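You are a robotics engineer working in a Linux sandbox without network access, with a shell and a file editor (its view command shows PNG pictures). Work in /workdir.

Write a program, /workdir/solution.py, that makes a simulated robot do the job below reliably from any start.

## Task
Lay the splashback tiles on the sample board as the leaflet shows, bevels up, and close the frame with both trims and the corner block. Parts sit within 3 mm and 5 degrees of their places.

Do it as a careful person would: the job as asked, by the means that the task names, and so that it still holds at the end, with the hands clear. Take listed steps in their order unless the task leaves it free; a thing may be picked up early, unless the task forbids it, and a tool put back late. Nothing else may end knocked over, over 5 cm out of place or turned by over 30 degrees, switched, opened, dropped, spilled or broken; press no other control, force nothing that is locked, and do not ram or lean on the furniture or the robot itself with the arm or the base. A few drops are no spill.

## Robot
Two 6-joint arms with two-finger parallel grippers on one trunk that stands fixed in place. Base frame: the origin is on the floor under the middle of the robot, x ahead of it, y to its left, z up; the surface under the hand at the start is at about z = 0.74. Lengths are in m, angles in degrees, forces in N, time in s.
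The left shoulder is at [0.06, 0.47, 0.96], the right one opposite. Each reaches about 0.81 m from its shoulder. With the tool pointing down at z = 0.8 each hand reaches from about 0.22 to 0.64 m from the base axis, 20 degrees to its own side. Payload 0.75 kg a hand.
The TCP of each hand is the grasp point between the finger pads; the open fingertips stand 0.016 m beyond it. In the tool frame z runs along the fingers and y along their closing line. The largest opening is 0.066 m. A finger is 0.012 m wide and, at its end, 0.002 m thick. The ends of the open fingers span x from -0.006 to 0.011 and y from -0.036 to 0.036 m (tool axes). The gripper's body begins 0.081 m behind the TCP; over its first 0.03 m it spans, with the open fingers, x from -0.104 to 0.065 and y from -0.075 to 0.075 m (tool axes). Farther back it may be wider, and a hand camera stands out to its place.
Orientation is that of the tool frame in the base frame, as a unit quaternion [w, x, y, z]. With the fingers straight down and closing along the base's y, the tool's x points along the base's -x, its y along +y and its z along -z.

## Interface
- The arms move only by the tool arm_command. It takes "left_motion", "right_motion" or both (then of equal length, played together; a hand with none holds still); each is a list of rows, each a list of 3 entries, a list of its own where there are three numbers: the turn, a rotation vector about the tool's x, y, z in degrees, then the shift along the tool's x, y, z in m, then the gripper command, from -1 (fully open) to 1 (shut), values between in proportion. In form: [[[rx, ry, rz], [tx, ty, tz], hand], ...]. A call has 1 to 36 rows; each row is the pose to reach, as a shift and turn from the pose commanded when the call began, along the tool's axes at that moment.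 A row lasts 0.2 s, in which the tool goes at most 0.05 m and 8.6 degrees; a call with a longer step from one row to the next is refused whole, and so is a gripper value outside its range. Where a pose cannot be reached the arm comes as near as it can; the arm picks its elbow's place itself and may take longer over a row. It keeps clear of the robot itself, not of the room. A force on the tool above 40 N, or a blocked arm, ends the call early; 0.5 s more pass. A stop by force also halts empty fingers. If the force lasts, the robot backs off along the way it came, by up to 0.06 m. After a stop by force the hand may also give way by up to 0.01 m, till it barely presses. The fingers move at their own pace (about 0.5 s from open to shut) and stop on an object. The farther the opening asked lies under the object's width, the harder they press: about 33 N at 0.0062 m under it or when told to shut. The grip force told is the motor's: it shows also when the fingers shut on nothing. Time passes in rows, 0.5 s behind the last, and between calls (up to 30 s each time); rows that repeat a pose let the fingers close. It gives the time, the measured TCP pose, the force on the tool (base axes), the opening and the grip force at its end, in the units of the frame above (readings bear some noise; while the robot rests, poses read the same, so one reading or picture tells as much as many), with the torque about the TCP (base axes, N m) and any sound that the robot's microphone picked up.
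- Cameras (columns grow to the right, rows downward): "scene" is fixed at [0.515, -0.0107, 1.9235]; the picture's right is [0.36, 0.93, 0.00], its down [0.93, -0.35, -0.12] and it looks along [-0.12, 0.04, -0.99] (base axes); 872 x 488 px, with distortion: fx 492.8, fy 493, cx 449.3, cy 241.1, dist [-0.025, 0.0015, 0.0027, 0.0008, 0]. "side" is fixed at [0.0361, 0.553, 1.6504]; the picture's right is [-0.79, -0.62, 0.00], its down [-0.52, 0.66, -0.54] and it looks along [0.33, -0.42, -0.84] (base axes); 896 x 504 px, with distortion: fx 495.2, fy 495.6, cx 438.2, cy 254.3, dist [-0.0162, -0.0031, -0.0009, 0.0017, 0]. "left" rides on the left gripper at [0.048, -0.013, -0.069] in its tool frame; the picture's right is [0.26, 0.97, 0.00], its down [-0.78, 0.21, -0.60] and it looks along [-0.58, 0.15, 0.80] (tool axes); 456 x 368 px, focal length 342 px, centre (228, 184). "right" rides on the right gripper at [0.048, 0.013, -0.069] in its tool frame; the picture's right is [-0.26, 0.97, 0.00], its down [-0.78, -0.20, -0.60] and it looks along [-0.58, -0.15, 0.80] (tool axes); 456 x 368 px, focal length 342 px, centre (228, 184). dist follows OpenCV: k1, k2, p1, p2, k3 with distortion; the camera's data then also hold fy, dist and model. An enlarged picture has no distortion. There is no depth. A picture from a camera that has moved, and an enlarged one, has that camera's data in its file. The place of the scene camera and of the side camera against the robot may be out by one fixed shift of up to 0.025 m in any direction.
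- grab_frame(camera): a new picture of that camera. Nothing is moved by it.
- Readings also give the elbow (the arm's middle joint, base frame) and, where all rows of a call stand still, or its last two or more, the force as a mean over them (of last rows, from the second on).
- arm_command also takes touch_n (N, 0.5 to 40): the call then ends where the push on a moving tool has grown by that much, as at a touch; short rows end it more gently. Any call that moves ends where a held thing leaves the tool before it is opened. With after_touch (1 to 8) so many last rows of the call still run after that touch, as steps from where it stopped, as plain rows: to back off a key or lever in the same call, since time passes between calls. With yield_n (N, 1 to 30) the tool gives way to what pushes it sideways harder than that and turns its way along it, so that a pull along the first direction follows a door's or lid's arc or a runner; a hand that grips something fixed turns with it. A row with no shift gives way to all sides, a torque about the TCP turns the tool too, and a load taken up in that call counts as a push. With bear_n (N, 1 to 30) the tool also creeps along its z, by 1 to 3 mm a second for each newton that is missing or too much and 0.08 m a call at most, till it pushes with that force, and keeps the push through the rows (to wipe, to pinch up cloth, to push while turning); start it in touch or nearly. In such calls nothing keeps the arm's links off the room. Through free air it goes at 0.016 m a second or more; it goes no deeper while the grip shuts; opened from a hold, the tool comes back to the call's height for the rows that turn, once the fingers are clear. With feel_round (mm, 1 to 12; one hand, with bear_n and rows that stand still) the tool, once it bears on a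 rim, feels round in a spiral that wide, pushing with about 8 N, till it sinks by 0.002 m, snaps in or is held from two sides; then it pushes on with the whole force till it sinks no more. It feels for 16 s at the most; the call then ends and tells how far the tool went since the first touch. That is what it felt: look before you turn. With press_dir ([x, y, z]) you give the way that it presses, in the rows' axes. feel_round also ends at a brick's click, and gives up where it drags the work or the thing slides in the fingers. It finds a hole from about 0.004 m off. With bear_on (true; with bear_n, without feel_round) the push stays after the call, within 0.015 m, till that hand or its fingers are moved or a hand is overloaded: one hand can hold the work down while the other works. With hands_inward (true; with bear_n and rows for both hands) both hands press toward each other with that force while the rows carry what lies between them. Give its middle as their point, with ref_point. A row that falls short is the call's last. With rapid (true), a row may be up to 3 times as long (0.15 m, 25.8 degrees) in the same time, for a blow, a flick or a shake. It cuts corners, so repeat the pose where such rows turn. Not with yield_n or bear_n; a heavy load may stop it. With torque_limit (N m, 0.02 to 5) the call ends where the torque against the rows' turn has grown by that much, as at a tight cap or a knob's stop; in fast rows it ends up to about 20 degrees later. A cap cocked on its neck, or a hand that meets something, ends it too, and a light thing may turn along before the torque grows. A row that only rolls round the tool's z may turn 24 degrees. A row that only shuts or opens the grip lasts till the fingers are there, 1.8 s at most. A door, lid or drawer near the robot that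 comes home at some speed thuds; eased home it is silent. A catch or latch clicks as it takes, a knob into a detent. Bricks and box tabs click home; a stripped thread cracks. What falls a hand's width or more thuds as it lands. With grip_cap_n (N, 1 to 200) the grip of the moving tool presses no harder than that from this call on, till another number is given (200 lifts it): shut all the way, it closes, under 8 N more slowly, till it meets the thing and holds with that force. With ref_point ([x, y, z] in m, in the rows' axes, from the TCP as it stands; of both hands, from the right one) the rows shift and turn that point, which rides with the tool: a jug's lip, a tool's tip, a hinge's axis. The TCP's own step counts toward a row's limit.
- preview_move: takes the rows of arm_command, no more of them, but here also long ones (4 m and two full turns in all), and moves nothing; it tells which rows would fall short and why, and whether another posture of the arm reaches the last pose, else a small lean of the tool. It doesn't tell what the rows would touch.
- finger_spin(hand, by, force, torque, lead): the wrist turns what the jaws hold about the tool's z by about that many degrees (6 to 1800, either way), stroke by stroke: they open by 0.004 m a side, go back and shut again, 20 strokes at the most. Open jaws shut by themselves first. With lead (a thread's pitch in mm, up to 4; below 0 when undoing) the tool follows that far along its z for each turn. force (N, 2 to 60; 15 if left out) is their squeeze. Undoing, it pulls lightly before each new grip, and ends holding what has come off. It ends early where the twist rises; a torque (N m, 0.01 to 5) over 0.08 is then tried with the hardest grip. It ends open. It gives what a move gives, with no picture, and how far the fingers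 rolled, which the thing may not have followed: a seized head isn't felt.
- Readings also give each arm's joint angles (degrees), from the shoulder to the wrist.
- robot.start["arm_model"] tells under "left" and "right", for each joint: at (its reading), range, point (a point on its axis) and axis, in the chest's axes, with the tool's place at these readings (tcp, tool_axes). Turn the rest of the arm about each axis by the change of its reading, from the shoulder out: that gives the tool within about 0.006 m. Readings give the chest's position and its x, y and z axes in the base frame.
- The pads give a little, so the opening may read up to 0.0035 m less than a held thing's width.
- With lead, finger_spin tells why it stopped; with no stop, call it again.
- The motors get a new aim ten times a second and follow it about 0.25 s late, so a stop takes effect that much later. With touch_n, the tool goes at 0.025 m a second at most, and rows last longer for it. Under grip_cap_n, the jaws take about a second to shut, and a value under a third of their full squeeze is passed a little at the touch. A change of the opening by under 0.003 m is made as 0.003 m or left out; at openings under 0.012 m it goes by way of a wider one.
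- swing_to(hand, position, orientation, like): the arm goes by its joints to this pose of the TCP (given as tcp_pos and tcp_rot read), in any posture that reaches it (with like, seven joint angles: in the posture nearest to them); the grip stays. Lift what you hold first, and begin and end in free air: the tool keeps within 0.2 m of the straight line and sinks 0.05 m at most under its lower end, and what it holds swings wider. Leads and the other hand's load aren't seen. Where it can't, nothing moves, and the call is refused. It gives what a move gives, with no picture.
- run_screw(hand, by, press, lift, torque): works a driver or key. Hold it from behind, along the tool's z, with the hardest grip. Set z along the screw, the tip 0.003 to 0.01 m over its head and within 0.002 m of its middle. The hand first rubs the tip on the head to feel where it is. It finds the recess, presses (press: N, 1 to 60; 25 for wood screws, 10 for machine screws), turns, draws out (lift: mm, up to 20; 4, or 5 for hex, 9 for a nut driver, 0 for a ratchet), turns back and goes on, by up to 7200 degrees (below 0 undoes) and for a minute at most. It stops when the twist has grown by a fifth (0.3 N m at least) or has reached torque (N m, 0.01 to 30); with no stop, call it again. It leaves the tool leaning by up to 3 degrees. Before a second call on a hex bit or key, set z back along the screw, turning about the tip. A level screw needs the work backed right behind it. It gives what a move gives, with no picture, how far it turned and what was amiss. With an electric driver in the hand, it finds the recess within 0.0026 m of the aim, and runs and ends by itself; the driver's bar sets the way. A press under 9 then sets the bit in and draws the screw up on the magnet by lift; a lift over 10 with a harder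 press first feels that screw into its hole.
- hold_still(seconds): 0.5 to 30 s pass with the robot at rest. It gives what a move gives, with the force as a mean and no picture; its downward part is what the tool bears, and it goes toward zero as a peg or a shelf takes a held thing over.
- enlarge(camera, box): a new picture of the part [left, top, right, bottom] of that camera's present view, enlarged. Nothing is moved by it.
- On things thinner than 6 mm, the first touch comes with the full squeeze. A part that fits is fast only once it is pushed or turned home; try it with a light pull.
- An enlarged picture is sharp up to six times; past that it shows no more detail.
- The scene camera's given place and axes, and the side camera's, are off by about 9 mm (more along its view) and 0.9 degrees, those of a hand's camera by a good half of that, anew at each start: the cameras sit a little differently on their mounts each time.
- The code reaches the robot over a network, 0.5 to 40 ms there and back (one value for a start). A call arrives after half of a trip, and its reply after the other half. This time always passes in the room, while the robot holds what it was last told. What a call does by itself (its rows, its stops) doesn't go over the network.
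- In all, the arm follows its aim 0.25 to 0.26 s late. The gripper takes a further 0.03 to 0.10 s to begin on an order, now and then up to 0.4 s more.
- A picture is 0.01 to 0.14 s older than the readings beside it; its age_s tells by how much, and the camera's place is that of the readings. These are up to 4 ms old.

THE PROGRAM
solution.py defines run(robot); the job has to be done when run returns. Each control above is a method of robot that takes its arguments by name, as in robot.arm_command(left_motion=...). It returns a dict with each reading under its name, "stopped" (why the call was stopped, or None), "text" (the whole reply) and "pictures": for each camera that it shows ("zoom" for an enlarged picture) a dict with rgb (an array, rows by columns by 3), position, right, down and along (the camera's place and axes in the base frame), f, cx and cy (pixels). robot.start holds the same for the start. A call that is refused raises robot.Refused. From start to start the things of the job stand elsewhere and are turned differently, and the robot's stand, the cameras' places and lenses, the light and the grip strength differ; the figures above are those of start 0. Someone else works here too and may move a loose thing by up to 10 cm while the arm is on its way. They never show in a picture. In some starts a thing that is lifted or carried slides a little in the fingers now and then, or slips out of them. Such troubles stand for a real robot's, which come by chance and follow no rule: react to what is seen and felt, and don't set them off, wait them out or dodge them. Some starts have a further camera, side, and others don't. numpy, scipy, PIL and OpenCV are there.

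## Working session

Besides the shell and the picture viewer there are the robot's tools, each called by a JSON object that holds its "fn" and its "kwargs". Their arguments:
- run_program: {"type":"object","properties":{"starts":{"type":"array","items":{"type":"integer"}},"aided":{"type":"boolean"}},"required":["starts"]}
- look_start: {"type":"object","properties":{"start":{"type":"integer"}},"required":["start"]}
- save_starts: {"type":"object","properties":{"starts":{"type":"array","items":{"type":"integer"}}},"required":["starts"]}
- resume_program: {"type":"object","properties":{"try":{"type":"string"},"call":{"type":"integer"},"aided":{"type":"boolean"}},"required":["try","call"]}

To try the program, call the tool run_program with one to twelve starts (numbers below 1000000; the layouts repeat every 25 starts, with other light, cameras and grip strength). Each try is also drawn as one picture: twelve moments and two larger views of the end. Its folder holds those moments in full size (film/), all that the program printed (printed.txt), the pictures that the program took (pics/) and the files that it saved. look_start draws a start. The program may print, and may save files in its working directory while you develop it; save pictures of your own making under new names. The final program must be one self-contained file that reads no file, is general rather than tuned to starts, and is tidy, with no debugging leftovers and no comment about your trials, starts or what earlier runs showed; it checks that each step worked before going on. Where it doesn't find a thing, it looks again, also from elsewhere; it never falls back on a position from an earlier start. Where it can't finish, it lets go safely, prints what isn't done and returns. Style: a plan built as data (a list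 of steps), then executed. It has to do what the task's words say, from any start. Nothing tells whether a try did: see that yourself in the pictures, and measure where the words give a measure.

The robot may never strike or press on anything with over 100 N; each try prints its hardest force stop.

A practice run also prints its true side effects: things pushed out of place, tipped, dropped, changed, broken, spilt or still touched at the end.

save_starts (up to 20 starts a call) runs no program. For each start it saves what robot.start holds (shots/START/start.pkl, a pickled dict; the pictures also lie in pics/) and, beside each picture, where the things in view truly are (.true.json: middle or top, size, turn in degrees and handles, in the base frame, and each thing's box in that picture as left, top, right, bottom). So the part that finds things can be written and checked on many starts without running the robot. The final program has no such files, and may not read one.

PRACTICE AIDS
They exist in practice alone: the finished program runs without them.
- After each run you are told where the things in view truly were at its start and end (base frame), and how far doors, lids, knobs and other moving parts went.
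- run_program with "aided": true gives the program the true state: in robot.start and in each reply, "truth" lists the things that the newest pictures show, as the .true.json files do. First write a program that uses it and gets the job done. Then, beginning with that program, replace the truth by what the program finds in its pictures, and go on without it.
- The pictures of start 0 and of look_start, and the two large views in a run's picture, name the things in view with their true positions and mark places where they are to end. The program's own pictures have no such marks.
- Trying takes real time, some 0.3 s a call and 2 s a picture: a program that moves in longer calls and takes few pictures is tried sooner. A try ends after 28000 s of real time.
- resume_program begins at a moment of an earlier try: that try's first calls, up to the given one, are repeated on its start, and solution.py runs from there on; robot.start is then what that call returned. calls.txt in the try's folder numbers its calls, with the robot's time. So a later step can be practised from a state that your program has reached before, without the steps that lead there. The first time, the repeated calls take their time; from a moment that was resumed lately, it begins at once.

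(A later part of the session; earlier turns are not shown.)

```bash
cd /workdir && cat src/i_hands.py
```

```text
# ---------------------------------------------------------------- what the hands do

NEARBY = spread(0.8, 0.01, 0.01, 0.8)
HELD = np.array([6 * MM, 0.3 * MM, 3 * MM, 0.3 * DEG, 4 * DEG, 0.15 * DEG])
# Spin against the arm's heading, and tilt, of the views by which an arm learns its errors.
CALIBRATION = np.array([(0, 10), (70, 6), (140, -22), (-30, 25), (-85, 12)]) * DEG
PRESS_FORCE, PUSH_FORCE, FLOOR_FRICTION, TIP_STIFFNESS = 10.0, 30.0, 0.5, 2.0 / MM
HOVER, PIN_ENTRY, PIN_ENTERED, PIN_APPROACH = 15.5 * MM, 12.8 * MM, 10.3 * MM, 6.5 * MM
# How far below its release a load is sent on its pins, with the force along it and the turn that rock it there.
ROCKING = np.array([(0, 3, 0), (1.5, 0, 1.5), (3, 4, 0), (4, 0, 2)]) * (MM, 1, DEG)
PIN_SEARCH = np.array([(0, 0), (0, 0), (0.7, 0), (-0.7, 0), (0, 0.9), (0, -0.9), (1.4, 0), (-1.4, 0),
                       (0.6, 0.6), (-0.6, -0.6), (0.6, -0.6), (-0.6, 0.6)]) * MM


def park_joints(side):
    sign = np.sign(SHOULDERS[side][1])
    return joints_for(side, frame(rot_z(-sign * 90 * DEG) @ DOWN, (0.08, 0.2 * sign, 1.02)))


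def level_miss(pose, goal, points):
    """How far, seen from above, these points lie from where the goal would have them."""
    return (apply(pose, points) - apply(goal, points))[:, :2].ravel()


class Hands:
    """Moves one arm at a time while the other waits out of the scene camera's view."""

    def __init__(self, robot, room):
        self.robot, self.room = robot, room
        self.arms = [Arm(robot, side) for side in SHOULDERS]
        self.planner = Planner(room, self.arms)

    def outline(self, arm, opening=None):
        """Points of the hand and its load, in the tool frame."""
        points = hand_points(arm.width if opening is None else opening)
        return points if arm.load is None else np.vstack([points, apply(inverse(arm.grip), arm.load.shape.corners)])

    def hoisted(self, pose, points):
        return shifted(pose, UP * max(self.room.ceiling - apply(pose, points)[:, 2].min(), 0))

    def travel(self, arm, pose, opening=None):
        """Rises clear of all things and goes to the pose, or to above it where it lies lower."""
        for other in self.arms:
            if other is not arm:
                self.park(other)
        arm.busy, points = True, np.vstack([self.outline(arm), self.outline(arm, opening)])
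        start = self.hoisted(arm.tool, points)
        rise = arm.line(arm.tool, start, 0.08) if start[2, 3] > arm.tool[2, 3] + 6 * MM else []
        if rise and opening not in (None, arm.opening):
            arm.follow(rise)
            rise = []
        goal = arm.joints_at(self.hoisted(pose, points))
        arm.follow(rise + self.planner.route(arm, arm.joints_at(start), goal, points), opening)
        if arm.load:
            arm.load.pose = arm.tool @ inverse(arm.grip)
        if np.abs((arm.q - np.clip(goal, JOINT_LOW, JOINT_HIGH)) * JOINT_LEVER).max() > 0.03:
            raise Trouble(f"the {arm.side} arm does not get where it is sent")

    def withdraw(self, arm):
        """Rises clear of all things, and makes sure of the commanded pose."""
        points = self.outline(arm)
        arm.glide(self.hoisted(arm.tool, points))
        arm.swing(arm.aim)

    def park(self, arm):
        if arm.busy:
            if arm.calibrated:
                self.put_aside(arm)
                self.travel(arm, arm.tool_at(park_joints(arm.side)), OPEN)
            arm.swing(park_joints(arm.side))
            arm.busy = False

    def picture(self, arm):
        return View(self.robot.grab_frame(camera=arm.side)["pictures"][arm.side])

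    def glance(self, arm):
        """A view past the fingers, and where the camera is expected to be for it."""
        view = self.picture(arm)
        hide_fingers(view, arm.mount, arm.width)
        view.screens = [Thing("leaflet", self.room.leaflet @ frame(rot_x(90 * DEG)))]
        return view, arm.expected_camera(view)

    def look(self, arm, part=None, guesses=(), rough=False):
        """Corrects the arm's errors from its camera, and finds the part from the best (pose, doubt) guess."""
        view, expected = self.glance(arm)
        camera, covariance, _ = expected
        start = align_roughly(view, camera, self.room.things) if rough else camera
        results, carried = [], part is not None and part is arm.load
        for pose, doubt in guesses or [(None, None)]:
            others = [replace(thing) for thing in self.room.things if thing is not part]
            twins = [replace(part, pose=pose)] if part else []
            doubts = {**dict.fromkeys(others[1:], NEARBY), **dict.fromkeys(twins, doubt)}
            found = fit([view], camera, covariance, others + twins, doubts,
                        (20, 12, 8, 4, 2, 2) if rough else (14, 8, 4, 2, 2), start, carried)
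            present = others[:1] + [thing for thing in others[1:] if not found.refutes(thing)]
            surprise = difference(found.camera, camera)
            plausible = surprise @ np.linalg.solve(covariance, surprise) < 20
            if plausible and found.share(*present, *twins) > 0.6 and all(
                    found.confirms(twin, 6 if carried else 10)
                    and twin.place[2] > self.room.support(twin.place) - 1.5 * MM for twin in twins):
                merit = sum(found.matched[twin].sum() for twin in twins) * (0.85 if doubt is ASKEW else 1)
                results.append((merit * (0.7 if carried and results else 1), found, twins))
                if found.share(*twins) > 0.85:
                    break
        if not results:
            return False
        _, found, twins = max(results, key=lambda result: result[0])
        arm.learn(expected, found)
        if part:
            part.pose = arm.tool @ arm.mount @ inverse(found.camera) @ twins[0].pose if carried else twins[0].pose
        return True

    def inspect(self, arm, part, rotation):
        """Finds a part from close by: lying flat if the picture allows it, else askew."""
        lookout = self.planner.lookout(arm, rotation, part.place)
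        if lookout is None:
            raise Trouble(f"there is no place from which to look at the {part.kind}")
        self.travel(arm, lookout, OPEN)
        level = flat(*part.place[:2], self.room.support(part.place), yaw_of(part.pose))
        guesses = [(pose, LYING) for pose in near_misses(level, part.shape)]
        guesses.insert(len(guesses) if self.room.rests(part) else 0, (part.pose, ASKEW))
        if not self.look(arm, part, guesses):
            raise Trouble(f"the {part.kind} is not where it should be")

    def scout(self):
        """Goes over the table with the hands' cameras, for parts that the scene camera has not found."""
        for y, x in itertools.product(np.arange(-0.6, 0.61, 0.2), (0.3, 0.48, 0.66)):
            sight = np.array([x, y, TABLE_Z])
            arm = min(self.arms, key=lambda arm: np.linalg.norm(sight - SHOULDERS[arm.side]))
            pose = self.planner.lookout(arm, rot_z(arm.bearing(sight)) @ DOWN, sight, 0.17)
            if pose is not None and self.room.missing(*STOCK):
                self.travel(arm, pose, OPEN)
                self.look(arm)
                view, (camera, *_) = self.glance(arm)
                self.room.mask(view, camera)
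                self.room.search([view], camera)

    def calibrate(self, arm):
        """Finds the camera's place on the hand, then the arm's errors from views that agree with each other."""
        shoulder, board = SHOULDERS[arm.side], self.room.board.pose
        corner = apply(board, np.clip(apply(inverse(board), shoulder), (-0.17, -0.27, 0), (-0.03, -0.03, 0)))
        sights = sorted((p.place for p in self.room.parts), key=lambda p: np.linalg.norm(p - (corner + shoulder) / 2))
        fitting, agreed = 0, []
        for (spin, tilt), sight in zip(itertools.cycle(CALIBRATION), [corner] * 2 + sights[:2] + [corner] + sights):
            if agreed.count(False) == 2 or not any(agreed):
                arm.doubt, agreed = np.diag(ERROR_SPREAD ** 2), []
            rotation = rot_z(arm.bearing(sight) + spin) @ rot_y(-tilt) @ DOWN
            lookout = self.planner.lookout(arm, rotation, sight, 0.12 if agreed else 0.2)
            if lookout is None:
                continue
            self.travel(arm, lookout, OPEN)
            if fitting < 0.7:
                shots = []
                for opening in (OPEN / 2, OPEN):
                    arm.set_fingers(opening)
                    shots.append((self.picture(arm), arm.width))
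                arm.mount, fitting = fit_mount(shots, camera_mount(arm.side))
            agreed.append(fitting >= 0.7 and self.look(arm, rough=True))
            if sum(agreed) == len(CALIBRATION):
                arm.calibrated = True
                return
        raise Trouble(f"the {arm.side} arm cannot be calibrated")

    def check_load(self, arm):
        if not -5 * MM < arm.width - arm.load.shape.size[1] < 2 * MM:
            raise Trouble(f"the {arm.load.kind} is not held")

    def take(self, arm, part, grip):
        width = part.shape.size[1]
        self.travel(arm, part.pose @ grip, width + GRASP_ROOM)
        if not self.look(arm, part, [(part.pose, NEARBY)]):
            view, (camera, covariance, _) = self.glance(arm)
            if fit([view], camera, covariance, self.room.things, {}, (14, 8, 4, 2)).refutes(part):
                raise Trouble(f"the {part.kind} has gone from under the hand")
        tool = part.pose @ grip
        arm.settle(lambda pose: level_miss(pose, tool, [TIP]), 2.5 * MM, 2)
        if arm.descend(tool) > 3 * MM:
            raise Trouble(f"the fingers do not get down round the {part.kind}")
        arm.set_fingers(width - 9 * MM)
        miss = (part.place - (arm.tool @ inverse(grip))[:3, 3]) @ arm.tool[:3, :3]
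        arm.load, arm.grip, arm.source = part, squared(grip @ frame(None, -miss)), part.pose
        self.check_load(arm)

    def look_at_load(self, arm, closely=False):
        """Finds how the load lies in the fingers; only the scene camera tells how far along a trim is held."""
        part, grip = arm.load, squared(arm.grip)
        trim = part.kind.endswith("trim")
        self.check_load(arm)
        slips = [flat(slide * MM, 0, 0) for slide in ((0,) if trim else (0, -6, 6, -12, 12))]
        slips += [frame(rot_y(angle * DEG)) for angle in (-10, 10)]
        doubt = HELD * (1, 1, 1, 1, min(part.shape.size[0] / 0.05, 1), 1)
        if not self.look(arm, part, [(arm.tool @ inverse(grip) @ slip, doubt) for slip in slips]):
            raise Trouble(f"the {part.kind} does not lie well in the fingers")
        if trim:
            part.pose = part.pose @ flat((inverse(part.pose) @ arm.tool - grip)[0] @ np.r_[TIP, 1], 0, 0)
            if closely:
                self.room.refine(part)
        arm.grip = inverse(part.pose) @ arm.tool

    def choose(self, arm, spots):
        """The best of the spots for the load as it is held, and the load's pose there."""
        _, spot, pose = self.planner.hold(arm, arm.load, arm.grip, spots)
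        if spot is None:
            raise Trouble(f"the {arm.load.kind} cannot be set down as it is held")
        return spot, pose

    def lower(self, arm, height):
        """Brings the load straight down until its middle would be at this height."""
        arm.glide(shifted(arm.tool, UP * (height - (arm.tool @ inverse(arm.grip))[2, 3])), 0.03, free=False)
        arm.load.pose = arm.tool @ inverse(arm.grip)

    def release(self, arm):
        """Opens the fingers; a toppled part that is let go on its edge falls on to its face as they draw back."""
        part, arm.load = arm.load, None
        arm.set_fingers(part.shape.size[1] + RELEASE_ROOM)
        middle = apply(part.pose, part.shape.solids[0].middle)
        if part.toppled and part.pose[2, 2] < 0.8:
            arm.glide(arm.tool @ flat(0, 0, -25 * MM), 0.03)
            part.toppled = False
        part.pose = flat(*middle[:2], self.room.support(middle), yaw_of(part.pose))

    def set_down(self, arm, pose):
        """Lowers the load on to a level place; tells whether it has met nothing on the way."""
        corners = arm.load.shape.corners
        arm.glide(shifted(pose, UP * HOVER) @ arm.grip)
        arm.settle(lambda tool: level_miss(tool @ inverse(arm.grip), pose, corners), 1.0 * MM, 5)
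        self.lower(arm, pose[2, 3] - 2 * MM)
        return apply(arm.load.pose - pose, corners)[:, 2].max() < 4.5 * MM

    def thread(self, arm, pose, drop):
        """Lowers the load over its pins; tells whether they have entered.

        The shoulder alone brings it to them: its arc is known beforehand, however the joint jerks.
        """
        def arrival(tool):
            q = arm.joints_at(tool)
            return arm.tool_at(q + arm.dip(q, (tool @ inverse(arm.grip) - entry)[2, 3])) @ inverse(arm.grip)

        def height():
            return (arm.tool @ inverse(arm.grip) - pose)[2, 3]

        part, entry = arm.load, shifted(pose, UP * PIN_ENTRY)
        holes, q = [(x, 0, 0) for x in part.shape.holes], arm.joints_at(entry @ arm.grip)
        arm.glide(arm.tool_at(q - arm.dip(q, PIN_APPROACH)))
        self.look_at_load(arm, closely=True)
        arm.settle(lambda tool: level_miss(arrival(tool), entry, holes), 0.7 * MM, 8)
        q, start = arm.q, height()
        for depth in start - np.array([6, 3]) * MM:
            if height() > PIN_ENTERED:
                arm.follow(np.linspace(arm.q, q + arm.dip(q, depth), 6)[1:], free=False)
        if height() > PIN_ENTERED:
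            return False
        for depth, force, spin in ROCKING:
            arm.glide(shifted(pose, UP * (drop - depth)) @ arm.grip, 0.03, free=False)
            if height() < drop + 1.2 * MM:
                break
            arm.rock(pose[:3, 0] * force, spin)
        arm.glide(arm.tool, free=False)
        self.look_at_load(arm)
        misses = np.abs(apply(part.pose, holes) - apply(pose, holes))
        return misses[:, 2].mean() < 6.5 * MM + drop / 2 and (misses < (3.5 * MM, 3.5 * MM, TRIM_HEIGHT)).all()

    def put(self, arm, spots):
        """Brings the load to one of the spots, and lets go only once it is down."""
        part = arm.load
        spot, pose = self.choose(arm, spots)
        for offset in PIN_SEARCH if spot.drop else PIN_SEARCH[:2]:
            self.travel(arm, pose @ arm.grip)
            self.look_at_load(arm)
            spot, pose = self.choose(arm, spots)
            if np.abs(level_miss(part.pose, pose, [(-0.1, 0, 0), (0.1, 0, 0)])).max() > 0.02:
                self.travel(arm, pose @ arm.grip)
                self.look_at_load(arm)
            if self.thread(arm, pose @ flat(*offset, 0), spot.drop) if spot.drop else self.set_down(arm, pose):
                return self.release(arm)
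        raise Trouble(f"the {part.kind} does not go down")

    def put_aside(self, arm):
        """Sets the load down without a look at it: on a free place, or else where it was taken."""
        part = arm.load
        if part and arm.width < arm.opening + 2 * MM:
            self.room.parts.remove(part)
            arm.load = None
        elif part:
            spots = itertools.islice(self.planner.free_spots(part), 120)
            _, spot, pose = self.planner.hold(arm, part, arm.grip, spots)
            pose = pose if spot else arm.source
            self.travel(arm, pose @ arm.grip)
            self.lower(arm, pose[2, 3])
            self.release(arm)

    def carry(self, plan):
        arm, part, planned = plan.arm, plan.part, plan.pose
        part.pose = planned
        self.inspect(arm, part, (part.pose @ plan.grip)[:3, :3])
        if np.abs(level_miss(part.pose, planned, part.shape.corners)).max() < 4 * MM:
            self.take(arm, part, plan.grip)
            self.put(arm, plan.spots)

    def poise(self, arm, start):
        """Brings the shut fingertips over the start of a stroke, after a look from there."""
        self.travel(arm, start, OPEN)
        self.look(arm)
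        arm.set_fingers(0.0)
        arm.settle(lambda pose: level_miss(pose, start, [TIP]), 2 * MM, 2)

    def push(self, stroke, ahead, expected):
        """Pushes a tile by its side, stopping short at first because the joints move in jerks; it forces nothing."""
        def shortfall(pose):
            return np.maximum((apply(end, [TIP]) - apply(pose, [TIP])) @ ahead, 0)

        arm, tile, start, end = stroke.arm, stroke.part, stroke.start, shifted(stroke.start, stroke.shift)
        self.poise(arm, start)
        if arm.descend(start) > 3.5 * MM:
            raise Trouble(f"the fingers do not get down beside the {tile.kind}")
        arm.glide(shifted(end, -ahead * 0.8 * MM), 0.025, free=False)
        for _ in range(3):
            if np.linalg.norm(arm.force) + TIP_STIFFNESS * shortfall(arm.tool) > PUSH_FORCE:
                arm.troubles.append(arm.aim)
                break
            arm.settle(shortfall, 0.35 * MM, 1)
        arm.glide(shifted(arm.tool, UP * 0.03 - ahead * 3 * MM), 0.08)
        tile.pose = expected

    def bear_on(self, stroke):
        """Presses the shut fingertips on a part's top and draws them along, if the stroke has a shift."""
        arm, start = stroke.arm, shifted(stroke.start, -UP * 1.5 * MM)
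        self.poise(arm, start)
        arm.glide(shifted(start, UP * 4 * MM))
        start = shifted(start, UP * max((arm.tool - start)[2, 3] - 4 * MM, 0) * (arm.force[2] > 11))
        down = -UP * PRESS_FORCE
        along = down + unit(stroke.shift) * PRESS_FORCE * FLOOR_FRICTION
        forces = [*np.linspace(0 * down, down, 6), down, along]
        arm.follow(arm.line(arm.tool, start, 0.02) + [arm.loaded(arm.joints_at(start), force) for force in forces]
                   + [arm.loaded(q, along) for q in arm.line(start, shifted(start, stroke.shift), 0.035)], free=False)
        height = (arm.tool - stroke.start)[2, 3]
        arm.follow([arm.loaded(arm.q, force) for force in (down, down / 2)]
                   + arm.line(arm.tool, shifted(arm.tool, UP * 0.03), 0.05))
        return height
```

```bash
cd /workdir && cat src/g_arm.py && cat src/a_base.py
```

```text
# ---------------------------------------------------------------- one arm

OPEN = 66 * MM
JOINT_ZERO = np.array([0, 78.77, 11.23, 0, 0, 0]) * DEG
JOINT_LOW = np.array([-125, -105, 23, -120, 15, -170]) * DEG
JOINT_HIGH = np.array([125, -9.4, 155, 120, 122, 170]) * DEG
JOINT_LEVER = np.array([0.6, 0.55, 0.35, 0.2, 0.2, 0.1])
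JOINT_STIFFNESS = np.array([70, 270, 260, 38, 38, 20])
JOINT_SIGN = {"left": np.array([-1, 1, 1, -1, 1, -1]), "right": np.ones(6)}
# What may part the true tool from the read one: joint zeros, the base, the fingers, and a local rest.
LOCAL_SPREAD = spread(0.7, 0.5, 0.15, 0.15)
ERROR_SPREAD = np.r_[np.array([1.5, 0.8, 0.8, 2.2, 2.2, 2.2]) * DEG, np.array([25, 25, 4]) * MM,
                     0.3 * DEG, 0.3 * DEG, spread(1, 1.5, 0.3, 0.3), LOCAL_SPREAD]


def between(start, end, share):
    return nudged(start, difference(end, start) * share)


class Arm:
    """Keeps track of an arm's command, friction and errors; poses are true ones, in the room."""

    def __init__(self, robot, side):
        self.robot, self.side = robot, side
        self.mount = camera_mount(side)
        self.errors, self.doubt = np.zeros(len(ERROR_SPREAD)), np.diag(ERROR_SPREAD ** 2)
        self.edges = np.zeros((2, 6))
        self.sense = np.zeros(6)
        self.opening = OPEN
        self.busy, self.calibrated = True, False
        self.load = self.grip = self.source = None
        self.troubles = []
        self.read(robot.start)
        self.aim = self.q - friction_band(self.q)[0]
        self.looked_at = self.q

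    def read(self, reply):
        side = self.side
        q = np.radians(reply[f"{side}_joint angles"])[[0, 1, 3, 4, 5, 6]] * JOINT_SIGN[side] - JOINT_ZERO
        miss = reply[f"{side}_tcp_pos"] - forward(side, q)[:3, 3]
        self.q = q + np.linalg.pinv(rates(lambda v: forward(side, v), q)[:3]) @ miss
        self.width, self.stopped = reply[f"{side}_gripper_width"], reply.get("stopped")
        self.force = reply[f"{side}_contact_force"]

    def tool_at(self, q, errors=None):
        e = self.errors if errors is None else errors
        base = frame(turn([e[9], e[10], 0]), SHOULDERS[self.side] + e[6:9])
        tool = shifted(forward(self.side, q + e[:6]), -SHOULDERS[self.side]) @ nudged(np.eye(4), e[11:17])
        return nudged(base @ tool, e[17:])

    def joints_at(self, pose):
        e = self.errors
        base = frame(turn([e[9], e[10], 0]), SHOULDERS[self.side] + e[6:9])
        tool = inverse(base) @ nudged(pose, -e[17:]) @ inverse(nudged(np.eye(4), e[11:17]))
        return joints_for(self.side, shifted(tool, SHOULDERS[self.side])) - e[:6]

    @property
    def tool(self):
        return self.tool_at(self.q)

    def bearing(self, point):
        x, y, _ = point - SHOULDERS[self.side]
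        return np.arctan2(y, x)

    def expected_camera(self, view):
        """The pose of the hand's camera for this view, its covariance, and its rates over the errors."""
        q = self.q + np.linalg.pinv(rates(lambda v: forward(self.side, v), self.q), 0.02) @ difference(
            view.given @ inverse(camera_mount(self.side)), forward(self.side, self.q))
        kept = np.r_[np.ones(17), np.full(6, np.exp(-np.linalg.norm(q - self.looked_at) / (40 * DEG)))]
        self.errors, self.looked_at = self.errors * kept, q
        self.doubt = self.doubt * np.outer(kept, kept) + np.diag((1 - kept ** 2) * ERROR_SPREAD ** 2)
        change = rates(lambda e: self.tool_at(q, e) @ self.mount, self.errors)
        covariance = change @ self.doubt @ change.T + np.diag(spread(0.15, 0.15, 0.04, 0.04) ** 2)
        return self.tool_at(q) @ self.mount, covariance, change

    def learn(self, expected, found):
        """Takes in where a fit, begun from expected_camera, has found the camera."""
        camera, covariance, change = expected
        gain = self.doubt @ change.T @ np.linalg.inv(covariance)
        self.errors = self.errors + gain @ difference(found.camera, camera)
        self.doubt = self.doubt - gain @ (covariance - found.covariance) @ gain.T

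    def lag(self, q, sense):
        middle, half = friction_band(q)
        return middle - sense * half + np.where(sense > 0, self.edges[0], self.edges[1]) * np.abs(sense)

    def send(self, aims, opening=None):
        """Plays joint commands as rows, splitting any that is too long."""
        self.opening = self.opening if opening is None else opening
        grip = float(np.clip(1 - 2 * self.opening / OPEN, -1, 1))
        steps = []
        for last, aim in zip([self.aim] + list(aims), aims):
            step = difference(forward(self.side, aim), forward(self.side, last))
            count = int(max(np.linalg.norm(step[:3]) / 0.045, np.linalg.norm(step[3:]) / (7.8 * DEG))) + 1
            steps += [last + (aim - last) * (k + 1) / count for k in range(count)]
        for first in range(0, len(steps), 36):
            origin = inverse(forward(self.side, self.aim))
            moves = [origin @ forward(self.side, aim) for aim in steps[first:first + 36]]
            rows = [[np.degrees(turn_vector(m[:3, :3])).tolist(), m[:3, 3].tolist(), grip] for m in moves]
            self.read(self.robot.arm_command(**{f"{self.side}_motion": rows}))
            self.aim = steps[first:first + 36][-1]
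            if self.stopped:
                self.aim, self.sense = self.q - friction_band(self.q)[0], np.zeros(6)
                raise Trouble(f"the {self.side} arm was stopped: {self.stopped}")

    def set_fingers(self, opening):
        self.send([self.aim] * 2, opening)

    def follow(self, path, opening=None, free=True):
        """Runs along a path of joint angles, with each command set beyond its joint's friction."""
        path, start = np.clip(path, JOINT_LOW - DEG, JOINT_HIGH + 0.6 * DEG), self.q
        idle = np.abs(path - start).max(0) * JOINT_LEVER < 0.25 * MM
        aims, anchor = [], start
        for q in path:
            moved = np.abs(q - anchor) > 0.02 * DEG
            self.sense = np.where(moved, np.sign(q - anchor), self.sense) * ~idle
            anchor = np.where(moved, q, anchor)
            aims.append(q - self.lag(q, self.sense))
        self.send(aims, opening)
        if free:
            moved = (self.q - start) * self.sense > 0.3 * DEG
            surprise = np.clip(self.q - path[-1], -0.6 * DEG, 0.6 * DEG) * moved * 0.3
            self.edges += surprise * np.array([self.sense > 0, self.sense < 0])

    def line(self, start, end, speed):
        """Joint angles along a straight line, easing into its end."""
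        step = difference(end, start)
        length = max(np.linalg.norm(step[:3]), np.linalg.norm(step[3:]) * 0.15)
        shares = 1 - (1 - np.linspace(0, 1, int(length / (speed * 0.2)) + 3)[1:]) ** 1.5
        return [self.joints_at(between(start, end, share)) for share in shares]

    def loaded(self, q, force):
        """Where the soft joints have to be sent for the fingertips to exert this force at q."""
        return q + force @ rates(lambda v: forward(self.side, v) @ frame(None, TIP), q)[:3] / JOINT_STIFFNESS

    def glide(self, pose, speed=0.06, **options):
        self.follow(self.line(self.tool, pose, speed), **options)

    def nudge(self, steps):
        """Adds these joint steps to the present commands, one row for each."""
        aims = [self.aim]
        for step in steps:
            sense = np.where(np.abs(step) * JOINT_LEVER > 0.1 * MM, np.sign(step), self.sense)
            aims.append(aims[-1] + step + (sense - self.sense) * friction_band(self.q)[1] * 0.6)
            self.sense = sense
        self.send(aims[1:])

    def settle(self, miss, tolerance, tries):
        """Shrinks miss(tool pose) without the shoulder and the elbow, whose jerks are too long for that."""
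        for _ in range(tries):
            left = miss(self.tool)
            if np.abs(left).max() < tolerance:
                break
            ease = np.array([0.6 * (np.abs(left).max() > 1.6 * MM), 0, 0, 1, 1, 1])
            rate = np.array([miss(self.tool_at(self.q + step)) - left for step in np.diag(ease) * 1e-4]).T / 1e-4
            self.nudge([-ease * np.linalg.solve(rate.T @ rate + 0.04 ** 2 * np.eye(6), rate.T @ left)])

    def rock(self, force, spin):
        """Exerts this force and turns the hand by this angle, one way and then the other."""
        swing = (self.loaded(self.q, force) - self.q) * (1, 0, 0, 1, 1, 1) + np.eye(6)[5] * spin
        self.nudge(np.outer(np.diff(np.sin(np.linspace(0, 2 * np.pi, 17))), swing))

    def dip(self, q, depth):
        """The joint step by which the shoulder alone lowers the tool by this depth."""
        return np.eye(6)[1] * depth / np.linalg.norm((forward(self.side, q)[:3, 3] - SHOULDERS[self.side])[:2])

    def descend(self, pose):
        """Goes down to the pose; tells by how much the tool stays above it."""
        self.glide(pose)
        for _ in range(2):
            if (self.tool - pose)[2, 3] > 1.2 * MM and self.force[2] < 11:
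                self.nudge([self.dip(self.q, (self.tool - pose)[2, 3] - 0.5 * MM)])
        return (self.tool - pose)[2, 3]

    def swing(self, q):
        """Goes by the robot's own planning, after which the commanded pose is known exactly."""
        pose = forward(self.side, q)
        x, y, z, w = Rotation.from_matrix(pose[:3, :3]).as_quat()
        self.read(self.robot.swing_to(hand=self.side, position=pose[:3, 3].tolist(), orientation=[w, x, y, z]))
        self.aim, self.sense = q, np.zeros(6)
"""Lays the splashback sample: four rows of tiles, then the corner block and both trims."""
import itertools
from dataclasses import dataclass, replace
from functools import cached_property, partial

import cv2
import numpy as np
from scipy.linalg import block_diag
from scipy.optimize import linprog
from scipy.spatial.transform import Rotation

MM = 1e-3
DEG = np.pi / 180
TABLE_Z = 0.74
UP = np.array([0.0, 0.0, 1.0])


# ---------------------------------------------------------------- geometry

def turn(vector):
    return cv2.Rodrigues(np.asarray(vector, float))[0]


def turn_vector(rotation):
    return Rotation.from_matrix(rotation).as_rotvec()


def rot_x(a):
    c, s = np.cos(a), np.sin(a)
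    return np.array([[1, 0, 0], [0, c, -s], [0, s, c]])


def rot_y(a):
    c, s = np.cos(a), np.sin(a)
    return np.array([[c, 0, s], [0, 1, 0], [-s, 0, c]])


def rot_z(a):
    c, s = np.cos(a), np.sin(a)
    return np.array([[c, -s, 0], [s, c, 0], [0, 0, 1]])


def frame(rotation=None, place=(0, 0, 0)):
    pose = np.eye(4)
    if rotation is not None:
        pose[:3, :3] = rotation
    pose[:3, 3] = place
    return pose


def flat(x, y, z, yaw=0.0):
    return frame(rot_z(yaw), (x, y, z))


def inverse(pose):
    return frame(pose[:3, :3].T, -pose[:3, :3].T @ pose[:3, 3])


def apply(pose, points):
    return np.asarray(points) @ pose[:3, :3].T + pose[:3, 3]


def shifted(pose, shift):
    return frame(pose[:3, :3], pose[:3, 3] + shift)


def nudged(pose, step):
    """The pose moved by step: a shift, then a turn about its own origin, both in outer axes."""
    return frame(turn(step[3:]) @ pose[:3, :3], pose[:3, 3] + step[:3])


def difference(pose, origin):
    """The step that nudges origin to pose."""
    return np.r_[pose[:3, 3] - origin[:3, 3], turn_vector(pose[:3, :3] @ origin[:3, :3].T)]


def rates(function, values):
    """How the pose that the function gives changes with each of the values."""
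    pose = function(values)
    return np.array([difference(function(values + step), pose) / 1e-6 for step in np.eye(len(values)) * 1e-6]).T


def yaw_of(pose):
    return np.arctan2(pose[1, 0], pose[0, 0])


def wrap(angle, period=2 * np.pi):
    return (angle + period / 2) % period - period / 2


def unit(vector):
    return vector / (np.linalg.norm(vector, axis=-1, keepdims=True) + 1e-12)


def heading(angle):
    return np.array([np.cos(angle), np.sin(angle), 0.0])


def lattice(xs, ys, zs):
    return list(itertools.product(np.linspace(*xs), np.linspace(*ys), np.linspace(*zs)))


def spread(shift, height, tilt, yaw):
    """Standard deviations of a step, from millimetres and degrees."""
    return np.array([shift * MM, shift * MM, height * MM, tilt * DEG, tilt * DEG, yaw * DEG])
```

```bash
cd /workdir && cat src/h_plan.py
```

```text
# ---------------------------------------------------------------- the hand's shape and reach

DOWN = np.diag([-1.0, 1.0, -1.0])
FINGER_SHELL = np.array([(x, y, 15.7 - back) for back in (0, 2.5, 5, 8, 12, 17, 23, 30, 40)
                         for x in np.linspace(-2.2 - 0.36 * back, 8.7 + 0.2 * back, 5)
                         for y in (0, 1.9 + 0.44 * back)] + lattice((-32, 32, 4), (0, 26, 2), (-48, -48, 1))) * MM
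BODY = [np.array(part) * MM for part in (
    lattice((-32, 32, 3), (-77, 77, 9), (-104, -74, 2)), lattice((33, 69, 4), (-30, 30, 5), (-92, -59, 2)),
    [(x, y, z) for x, z in ((-70, -83), (-106, -83), (-124, -108), (-90, -130), (-30, -100)) for y in (-24, 0, 24)],
    lattice((-45, 45, 3), (-35, 35, 2), (-200, -110, 4)))]
PLATE_FRONT, PLATE_TOP, COLUMN_RADIUS = 0.186, 0.845, 0.094
JOINT_EASE = np.array([10, 2, 6, 25, 10, 20]) * DEG


def hand_points(width):
    return np.vstack([finger(FINGER_SHELL, -1, width), finger(FINGER_SHELL, 1, width), *BODY])


def crowding(gap):
    """What a narrow gap costs."""
    return (max(3.5 * MM - gap, 0) / (1.5 * MM)) ** 2 if gap > 1.0 * MM else np.inf


def body_gap(arm, q, points):
    """How far these points of the tool stay from the arm's column and the plate on which it stands."""
    points = apply(forward(arm.side, q), points)
    return min(np.maximum(points[:, 0] - PLATE_FRONT, points[:, 2] - PLATE_TOP).min(),
               np.hypot(*(points - SHOULDERS[arm.side]).T[:2]).min() - COLUMN_RADIUS)


def strain(arm, pose):
    """What a pose costs the arm: more near its limits and where it has had trouble, and endless beyond the limits."""
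    q = arm.joints_at(pose)
    room = np.minimum(q - JOINT_LOW, JOINT_HIGH - q)
    if room.min() <= 0:
        return np.inf
    troubles = sum(np.abs((q - there) * JOINT_LEVER).max() < 0.05 for there in arm.troubles)
    return 0.6 * np.exp(-room / JOINT_EASE).sum() + 0.05 * q[3] ** 2 + 0.02 * q[5] ** 2 \
        + crowding(body_gap(arm, q, HAND) / 3 + MM) + 0.5 * troubles ** 3


def grip_styles(shape):
    """(cost, tool pose in the thing's frame) of the ways to take it across its width."""
    length, tall = shape.size[0], shape.size[2] > TILE_HEIGHT
    height = 6.5 * MM if tall else 1.6 * MM
    offsets = (0, -0.15, 0.15, -0.3, 0.3) if shape.size[1] < 0.1 * length else (0, -0.13, 0.13)
    tilts = np.array([0, 12, 22, 30, 37, 43, -12, -22, -30, -35]) * DEG
    rolls = np.array([0, -6, 6] if tall else [0]) * DEG
    styles = []
    for tilt, roll, offset in itertools.product(tilts, rolls, offsets):
        rotation = rot_x(roll) @ rot_y(-tilt) @ DOWN
        tip = np.array([offset * length, 0, height + 5.5 * MM * abs(np.sin(tilt))])
        cost = 1.3 * tilt ** 2 + 0.2 * (tilt < 0) + 25 * abs(roll) + 15 * offset ** 2 + 10 * abs(offset) * length
        styles.append((cost, frame(rotation, tip - rotation @ TIP)))
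    return styles


def squared(grip):
    """The grip as the pads make it: the thing midway between them, its width along their closing line."""
    held = inverse(grip)
    along, across = unit(held[:3, 0] * (1, 0, 1)), np.array([0, np.sign(held[1, 1]), 0])
    return inverse(frame(np.c_[along, across, np.cross(along, across)], held[:3, 3] * (1, 0, 1)))


def leanings():
    """Tool orientations, leaning to all sides and spun all round."""
    leans = [np.eye(3)] + [turn(heading(side * DEG) * tilt * DEG)
                           for tilt in (15, 25, 33, 40, 46) for side in range(0, 360, 15)]
    return np.array([lean @ rot_z(spin * DEG) @ DOWN for lean in leans for spin in range(0, 360, 30)])


LEANINGS = leanings()
HAND = hand_points(OPEN)
SHUT_FINGERS = hand_points(0.0)[:2 * len(FINGER_SHELL)]
GRASP_ROOM, RELEASE_ROOM = 11 * MM, 7 * MM
PUSH_HEIGHT, PUSH_RUN_UP = 2.8 * MM, 4 * MM
DRAG_LENGTH, DRAG_LAG = 75 * MM, 5 * MM
# The turns that take a toppled part well past its balance, so that it falls on to its face when let go.
TIPPING = {"corner block": rot_y(68 * DEG), "long trim": rot_x(50 * DEG), "short trim": rot_x(50 * DEG)}
# (cost, spin, lean, distance back, distance inward) of the places to look from, the cheapest first.
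LOOKOUTS = sorted((abs(spin) / 20 + abs(lean) / 12 + 20 * back + 10 * abs(pull), spin * DEG, lean * DEG, back, pull)
                  for spin in (0, -25, 25, -50, 50, -90, 90) for lean in (0, 12, -12, 24)
                  for back in (0, 0.025, 0.05, 0.09) for pull in np.arange(-0.06, 0.13, 0.02))
# Pairs of joint steps by which a route may leave its start and come to its goal: raised, or drawn in.
DETOURS = sorted(itertools.product(np.array([(0, 0, 0, 0, 0, 0), (0, -10, 0, 0, 10, 0), (0, -22, 0, 0, 22, 0),
                                             (0, -12, 18, 0, -4, 0), (0, -25, 37, 0, -8, 0),
                                             (0, -40, 60, 0, -12, 0)]) * DEG, repeat=2),
                 key=lambda pair: np.abs(pair).sum())


def fingertip(rotation, direction):
    """From the TCP to where the shut fingers first meet a tile's side, at the height of their lowest corner."""
    points = SHUT_FINGERS @ rotation.T
    lowest = points[:, 2].min()
    points = points[points[:, 2] < lowest + TILE_HEIGHT - BEVEL[1] - PUSH_HEIGHT + 0.5 * MM]
    lead = points @ direction
    point = points[lead > lead.max() - 0.6 * MM].mean(0)
    return np.r_[(point + direction * (lead.max() - point @ direction))[:2], lowest]


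# ---------------------------------------------------------------- planning

@dataclass
class Carry:
    """The pose is the part's present one, turned within its symmetry so that the grip fits it."""
    cost: float
    arm: Arm
    part: Thing
    pose: np.ndarray
    grip: np.ndarray
    spots: list


@dataclass
class Stroke:
    """A move of the shut fingertips against a part, from the tool pose start by shift."""
    cost: float
    arm: Arm
    part: Thing
    start: np.ndarray
    shift: np.ndarray


@dataclass
class Spot:
    """A pose in which a part may be left; one that goes on pins is let go above it, and drops."""
    cost: float
    pose: np.ndarray
    drop: float = 0.0


NO_STROKE = Stroke(np.inf, None, None, None, None)


def cheapest(options):
    best = min(options, key=lambda option: option.cost, default=None)
    return best if best and best.cost < np.inf else None


class Planner:
    """Chooses grips, spots and strokes that the arms can reach and that touch nothing else."""

    def __init__(self, room, arms):
        self.room, self.arms = room, arms

    def change(self, arm):
        return 0.5 * any(other.busy for other in self.arms if other is not arm)

    def hold(self, arm, part, grip, spots, taking=False):
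        """(cost, spot, the part's pose there) of the best spot at which to have the part in this grip."""
        points = hand_points(part.shape.size[1] + (GRASP_ROOM if taking else RELEASE_ROOM))
        best = (np.inf, None, None)
        for spot in spots:
            for turned in part.shape.turns if spot.cost < best[0] else ():
                pose = spot.pose @ turned
                tool = shifted(pose @ grip, UP * spot.drop)
                cost = spot.cost + strain(arm, tool) + 0.1 * (part is arm.load) * (1 - pose[:3, 0] @ part.pose[:3, 0])
                if cost < best[0]:
                    placed, level = apply(tool, points), self.room.support(pose[:3, 3])
                    body_height = placed[len(SHUT_FINGERS):, 2].min() - level
                    cost += crowding(min(self.room.clearance(placed, level, part), body_height / 3))
                if cost < best[0]:
                    best = (cost, spot, pose)
        return best

    def holds(self, part, spots, taking=False):
        """The same for each arm and style of grip that is possible at all."""
        found = {(arm, k): self.hold(arm, part, grip if taking else squared(grip), spots, taking)
                 for arm in self.arms for k, (_, grip) in enumerate(grip_styles(part.shape))}
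        return {key: hold for key, hold in found.items() if hold[0] < np.inf}

    def join(self, part, takes, puts, spots):
        styles = grip_styles(part.shape)
        return cheapest(Carry(takes[arm, k][0] + puts[arm, k][0] + styles[k][0] + self.change(arm), arm, part,
                              takes[arm, k][2], styles[k][1], spots)
                        for arm, k in takes if (arm, k) in puts)

    def carry(self, parts, spots):
        """The best way to bring one of the parts to one of the spots, if need be by way of a free place."""
        puts = self.holds(parts[0], spots)
        takes = {part: self.holds(part, [Spot(0, part.pose)], True) for part in parts}
        direct = cheapest(filter(None, (self.join(part, takes[part], puts, spots) for part in parts)))
        if direct or not puts or not any(takes.values()):
            return direct
        relays = []
        for spot in self.free_spots(parts[0]):
            midway = self.holds(parts[0], [spot], True)
            onward = self.join(parts[0], midway, puts, spots)
            for part in parts if onward else ():
                relay = self.join(part, takes[part], midway, [spot])
                if relay:
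                    relay.cost += onward.cost
                    relays.append(relay)
            if len(relays) >= 12 * len(parts):
                break
        return cheapest(relays)

    def gap(self, part, pose):
        return self.room.clearance(apply(pose, part.shape.sole), self.room.support(pose[:3, 3]), part)

    def free_spots(self, part, near=(0.3, 0), margin=8 * MM):
        """Free places on the table or the slab, the nearest first."""
        places = itertools.product(np.arange(0.25, 0.6, 0.0125), np.arange(-0.36, 0.37, 0.03))
        for x, y in sorted(places, key=lambda place: np.hypot(*np.subtract(place, near[:2]) * (1, 1.5))):
            level = self.room.support(np.array([x, y, 0]))
            for yaw in np.arange(0, part.shape.period, 30 * DEG):
                pose = flat(x, y, level, yaw)
                if apply(pose, part.shape.corners)[:, 0].min() > self.room.front and self.gap(part, pose) > margin \
                        and all(self.room.support(point) == level for point in apply(pose, 0.6 * part.shape.corners)):
                    yield Spot(0, pose)

    def table_spots(self, part, **options):
        spots = (spot for spot in self.free_spots(part, **options) if spot.pose[2, 3] == TABLE_Z)
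        return list(itertools.islice(spots, 120))

    def tipped_spots(self, part):
        """Spots in which a toppled part stands on an edge, about to fall on to its face."""
        tips = [frame(rotation, UP * -(part.shape.corners @ rotation[2]).min())
                for rotation in (TIPPING[part.kind], TIPPING[part.kind].T)]
        return [Spot(0, spot.pose @ tip)
                for spot in self.table_spots(part, near=part.place + (0.03, 0, 0), margin=25 * MM) for tip in tips]

    def sweep(self, part, start, end):
        """The least gap beside a part that slides from start to end."""
        count = int(np.linalg.norm(end[:3, 3] - start[:3, 3]) / (8 * MM)) + 3
        return min(self.gap(part, between(start, end, share)) for share in np.linspace(0, 1, count)[1:])

    def staging(self, part, goal):
        """Spots short of a tile's goal, where the fingers may find room and from which it can be pushed home."""
        offsets = [(-back, side) for back in (8, 10, 12, 14, 17, 21, 27, 35, 45, 60, 75, 90, 105)
                   for side in (0, -1.5, -2, -2.5, -3, -3.5, 2)]
        offsets += [(-back, way * side) for side in (8, 10, 12, 14, 17, 21) for way in (-1, 1) for back in (2, 3)]
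        spots = []
        for offset in np.array(offsets) * MM:
            pose, lane = (shifted(goal, self.room.board.pose[:3, :2] @ shift)
                          for shift in (offset, np.where(np.abs(offset) < 5 * MM, offset, np.sign(offset) * 5 * MM)))
            cost = np.abs(offset).max() / 0.03 + np.abs(offset).min() / 0.02 + crowding(self.gap(part, pose))
            if cost < np.inf and self.room.support(pose[:3, 3]) > TABLE_Z:
                cost += max(1 - self.sweep(part, pose, lane) / (2 * MM), 0) ** 2
            if cost < 8 and self.room.support(pose[:3, 3]) > TABLE_Z:
                spots.append(Spot(cost, pose))
        return sorted(spots, key=lambda spot: spot.cost)

    def stroke(self, part, costs, contacts, offset, shift):
        """The best stroke from one of the (cost, point) contacts; costs rate LEANINGS, offset places the TCP."""
        level, points, options = self.room.support(part.place), hand_points(0.0), []
        for arm, (extra, point) in itertools.product(self.arms, contacts):
            wrists = [p - LEANINGS @ (TIP + UP * WRIST_TO_TCP) - SHOULDERS[arm.side] for p in (point, point + shift)]
            for k in np.flatnonzero(np.linalg.norm(wrists, axis=2).max(0) < UPPER_ARM + FOREARM + 0.02):
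                options.append((costs[k] + extra + self.change(arm), k, arm, point))
        best = NO_STROKE
        for cost, k, arm, point in sorted(options, key=lambda option: option[0]):
            if cost >= best.cost:
                break
            start = frame(LEANINGS[k], point - offset(LEANINGS[k]))
            end = shifted(start, shift)
            cost += max(strain(arm, pose) for pose in (start, end))
            if cost < best.cost:
                cost += crowding(min(self.room.clearance(apply(pose, points), level, part) for pose in (start, end)))
            if cost < best.cost:
                best = Stroke(cost, arm, part, start, shift)
        return cheapest([best])

    def push(self, tile, goal, extra):
        """(stroke, direction, expected pose) of the next push on a tile's side that brings it nearer its goal."""
        error = (goal[:3, 3] - tile.place) * (1, 1, 0)
        twist = wrap(yaw_of(goal) - yaw_of(tile.pose), tile.shape.period)
        if abs(twist) > 20 * DEG or not self.room.rests(tile) or self.room.support(tile.place) == TABLE_Z:
            return None
        half = np.array(tile.shape.size[:2]) / 2
        faces = [(heading(yaw_of(tile.pose) + k * np.pi / 2), *np.roll(half, k)) for k in range(4)]
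        for ahead, depth, width in sorted(faces, key=lambda face: -error @ face[0] - abs(twist) * face[2] / 2):
            aside, left = np.cross(UP, ahead), error @ ahead
            if left + abs(twist) * width < 0.6 * MM or left < -0.5 * MM or left < 0.15 * abs(error @ aside):
                continue
            along = max(left, 0.3 * MM) if left < 25 * MM else min(left - 12 * MM, 35 * MM)
            moves = [np.clip(error @ aside + lane, -0.4 * along, 0.4 * along)
                     for lane in ((0,) if left < 25 * MM else (0, -3 * MM, 3 * MM))]
            ends = [nudged(tile.pose, np.r_[ahead * along + aside * across, 0, 0, twist]) for across in moves]
            gaps = [min(self.sweep(tile, tile.pose, end), 2.5 * MM) for end in ends]
            across, end = moves[np.argmax(gaps)], ends[np.argmax(gaps)]
            if max(gaps) < -3 * MM and along > 6 * MM:
                continue
            gyration = depth ** 2 + width ** 2
            ideal = np.clip(-(gyration * twist + depth * across) / along, 9 * MM - width, width - 9 * MM)
            shift = ahead * (along - ideal * twist + PUSH_RUN_UP + extra) + aside * (across - depth * twist)
            face = tile.place - ahead * (depth + PUSH_RUN_UP) + UP * PUSH_HEIGHT
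            contacts = [(abs(slide) * (along / gyration / (2 * DEG) + 20), face + aside * (ideal + slide))
                        for slide in np.arange(-28, 29, 7) * MM if abs(ideal + slide) < width - 4 * MM]
            costs = 1 - LEANINGS[:, 2, 2] ** 2 + 0.6 * np.abs(LEANINGS[:, :, 0] @ ahead) \
                + 3 * np.maximum(0.35 - LEANINGS[:, :, 2] @ ahead, 0)
            stroke = self.stroke(tile, costs, contacts, partial(fingertip, direction=ahead), shift)
            if stroke:
                return stroke, ahead, end
        return None

    def press(self, part, contacts, shift):
        """A stroke that bears on the part's top at one of the (cost, distance along it) contacts.

        It draws the part from a little behind its middle, so that a trim does not roll over.
        """
        def lowest(rotation):
            points = SHUT_FINGERS @ rotation.T
            return points[points[:, 2] < points[:, 2].min() + 0.6 * MM].mean(0)

        costs = 1.5 * (1 - LEANINGS[:, 2, 2] ** 2) + np.abs(LEANINGS[:, 2, 0])
        contacts = [(cost, apply(part.pose, (along, 0, part.shape.size[2])) - unit(shift) * 5 * MM)
                    for cost, along in contacts]
        return self.stroke(part, costs, contacts, lowest, shift)

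    def drag(self, part, spots):
        """The next stroke that draws a part toward a place where it can be taken, or taken better."""
        puts, styles = self.holds(part, spots), grip_styles(part.shape)
        takeable = self.holds(part, [Spot(0, part.pose)], True)
        if not puts or takeable and self.room.support(part.place) > TABLE_Z:
            return None
        relay = np.inf if takeable else 5
        reach, now = max(part.shape.size[0] / 2 - 10 * MM, 0), self.gap(part, part.pose)
        contacts = [(0.3 * abs(share), share * reach) for share in (0, -0.5, 0.5, -1, 1)]
        front = min(self.room.front, apply(part.pose, part.shape.corners)[:, 0].min())
        best = NO_STROKE
        for length, angle in itertools.product((0.025, 0.05, 0.08, 0.12, 0.17, 0.25), np.arange(0, 360, 30) * DEG):
            end, cost = shifted(part.pose, heading(angle) * length), length / 0.03
            if cost < best.cost and apply(end, part.shape.corners)[:, 0].min() > front:
                cost += 2 * np.exp((min(now, 0) - self.sweep(part, part.pose, end)) / (3 * MM))
                takes = self.holds(part, [Spot(0, end)], True) if cost < min(best.cost, 30) else {}
                cost += min((take[0] + styles[k][0] + min(puts.get((arm, k), [np.inf])[0], relay)
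                             for (arm, k), take in takes.items()), default=np.inf)
                shift = heading(angle) * min(length + DRAG_LAG, DRAG_LENGTH)
                stroke = cost < best.cost and self.press(part, contacts, shift)
                if stroke and cost + stroke.cost < best.cost:
                    best = replace(stroke, cost=cost + stroke.cost)
        return cheapest([best])

    def lookout(self, arm, rotation, point, distance=0.075):
        """A tool pose, turned about like this, from which the hand's camera shows the point; None if there is none."""
        best = Spot(np.inf, None)
        inward = unit((SHOULDERS[arm.side] - point) * (1, 1, 0))
        for cost, spin, lean, back, pull in LOOKOUTS:
            if cost >= best.cost:
                break
            turned = turn(np.cross(UP, inward) * lean) @ rot_z(spin) @ rotation
            pose = frame(turned, point - turned @ (-0.012 - 0.2 * back, 0, distance + back) + inward * pull)
            pose = shifted(pose, UP * max(self.room.ceiling - apply(pose, HAND)[:, 2].min(), 0))
            x, y, depth = apply(inverse(pose @ arm.mount), point)
            cost += 8 * (max(-y / depth - 0.25, 0) + max(abs(x) / depth - 0.3, 0))
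            if cost < best.cost and strain(arm, pose) < 4 and self.room.headroom(apply(pose, HAND)) > 0:
                best = Spot(cost, pose)
        return best.pose

    def route(self, arm, start, goal, points):
        """Joint angles from start to goal that keep these points of the tool clear of everything."""
        def gap(q):
            return min(self.room.headroom(apply(arm.tool_at(q), points)), body_gap(arm, q, points))

        wanted, best = min(gap(start), gap(goal), 20 * MM) - 2 * MM, (-np.inf, None)
        for out, back in DETOURS:
            knots = np.array([start, *np.clip([start + out, goal + back], JOINT_LOW, JOINT_HIGH), goal])
            times = np.r_[0, np.cumsum(np.abs(np.diff(knots, axis=0) * (1.6, 1.6, 1.3, 1, 1, 1)).max(1) + 1e-6)]
            shares = np.linspace(0, 1, int(times[-1] / (5.5 * DEG)) + 4)[1:]
            shares = (shares + (1 - np.cos(shares * np.pi)) / 2) / 2
            path = np.array([np.interp(shares * times[-1], times, column) for column in knots.T]).T
            for q in path[:-1]:
                tool = arm.tool_at(q)
                lift = self.room.ceiling - apply(tool, points)[:, 2].min()
                q[1] -= max(lift, 0) / np.linalg.norm((tool[:3, 3] - SHOULDERS[arm.side])[:2])
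            best = max(best, (min(map(gap, path)), list(path)), key=lambda pair: pair[0])
            if best[0] >= wanted:
                break
        return best[1]
```

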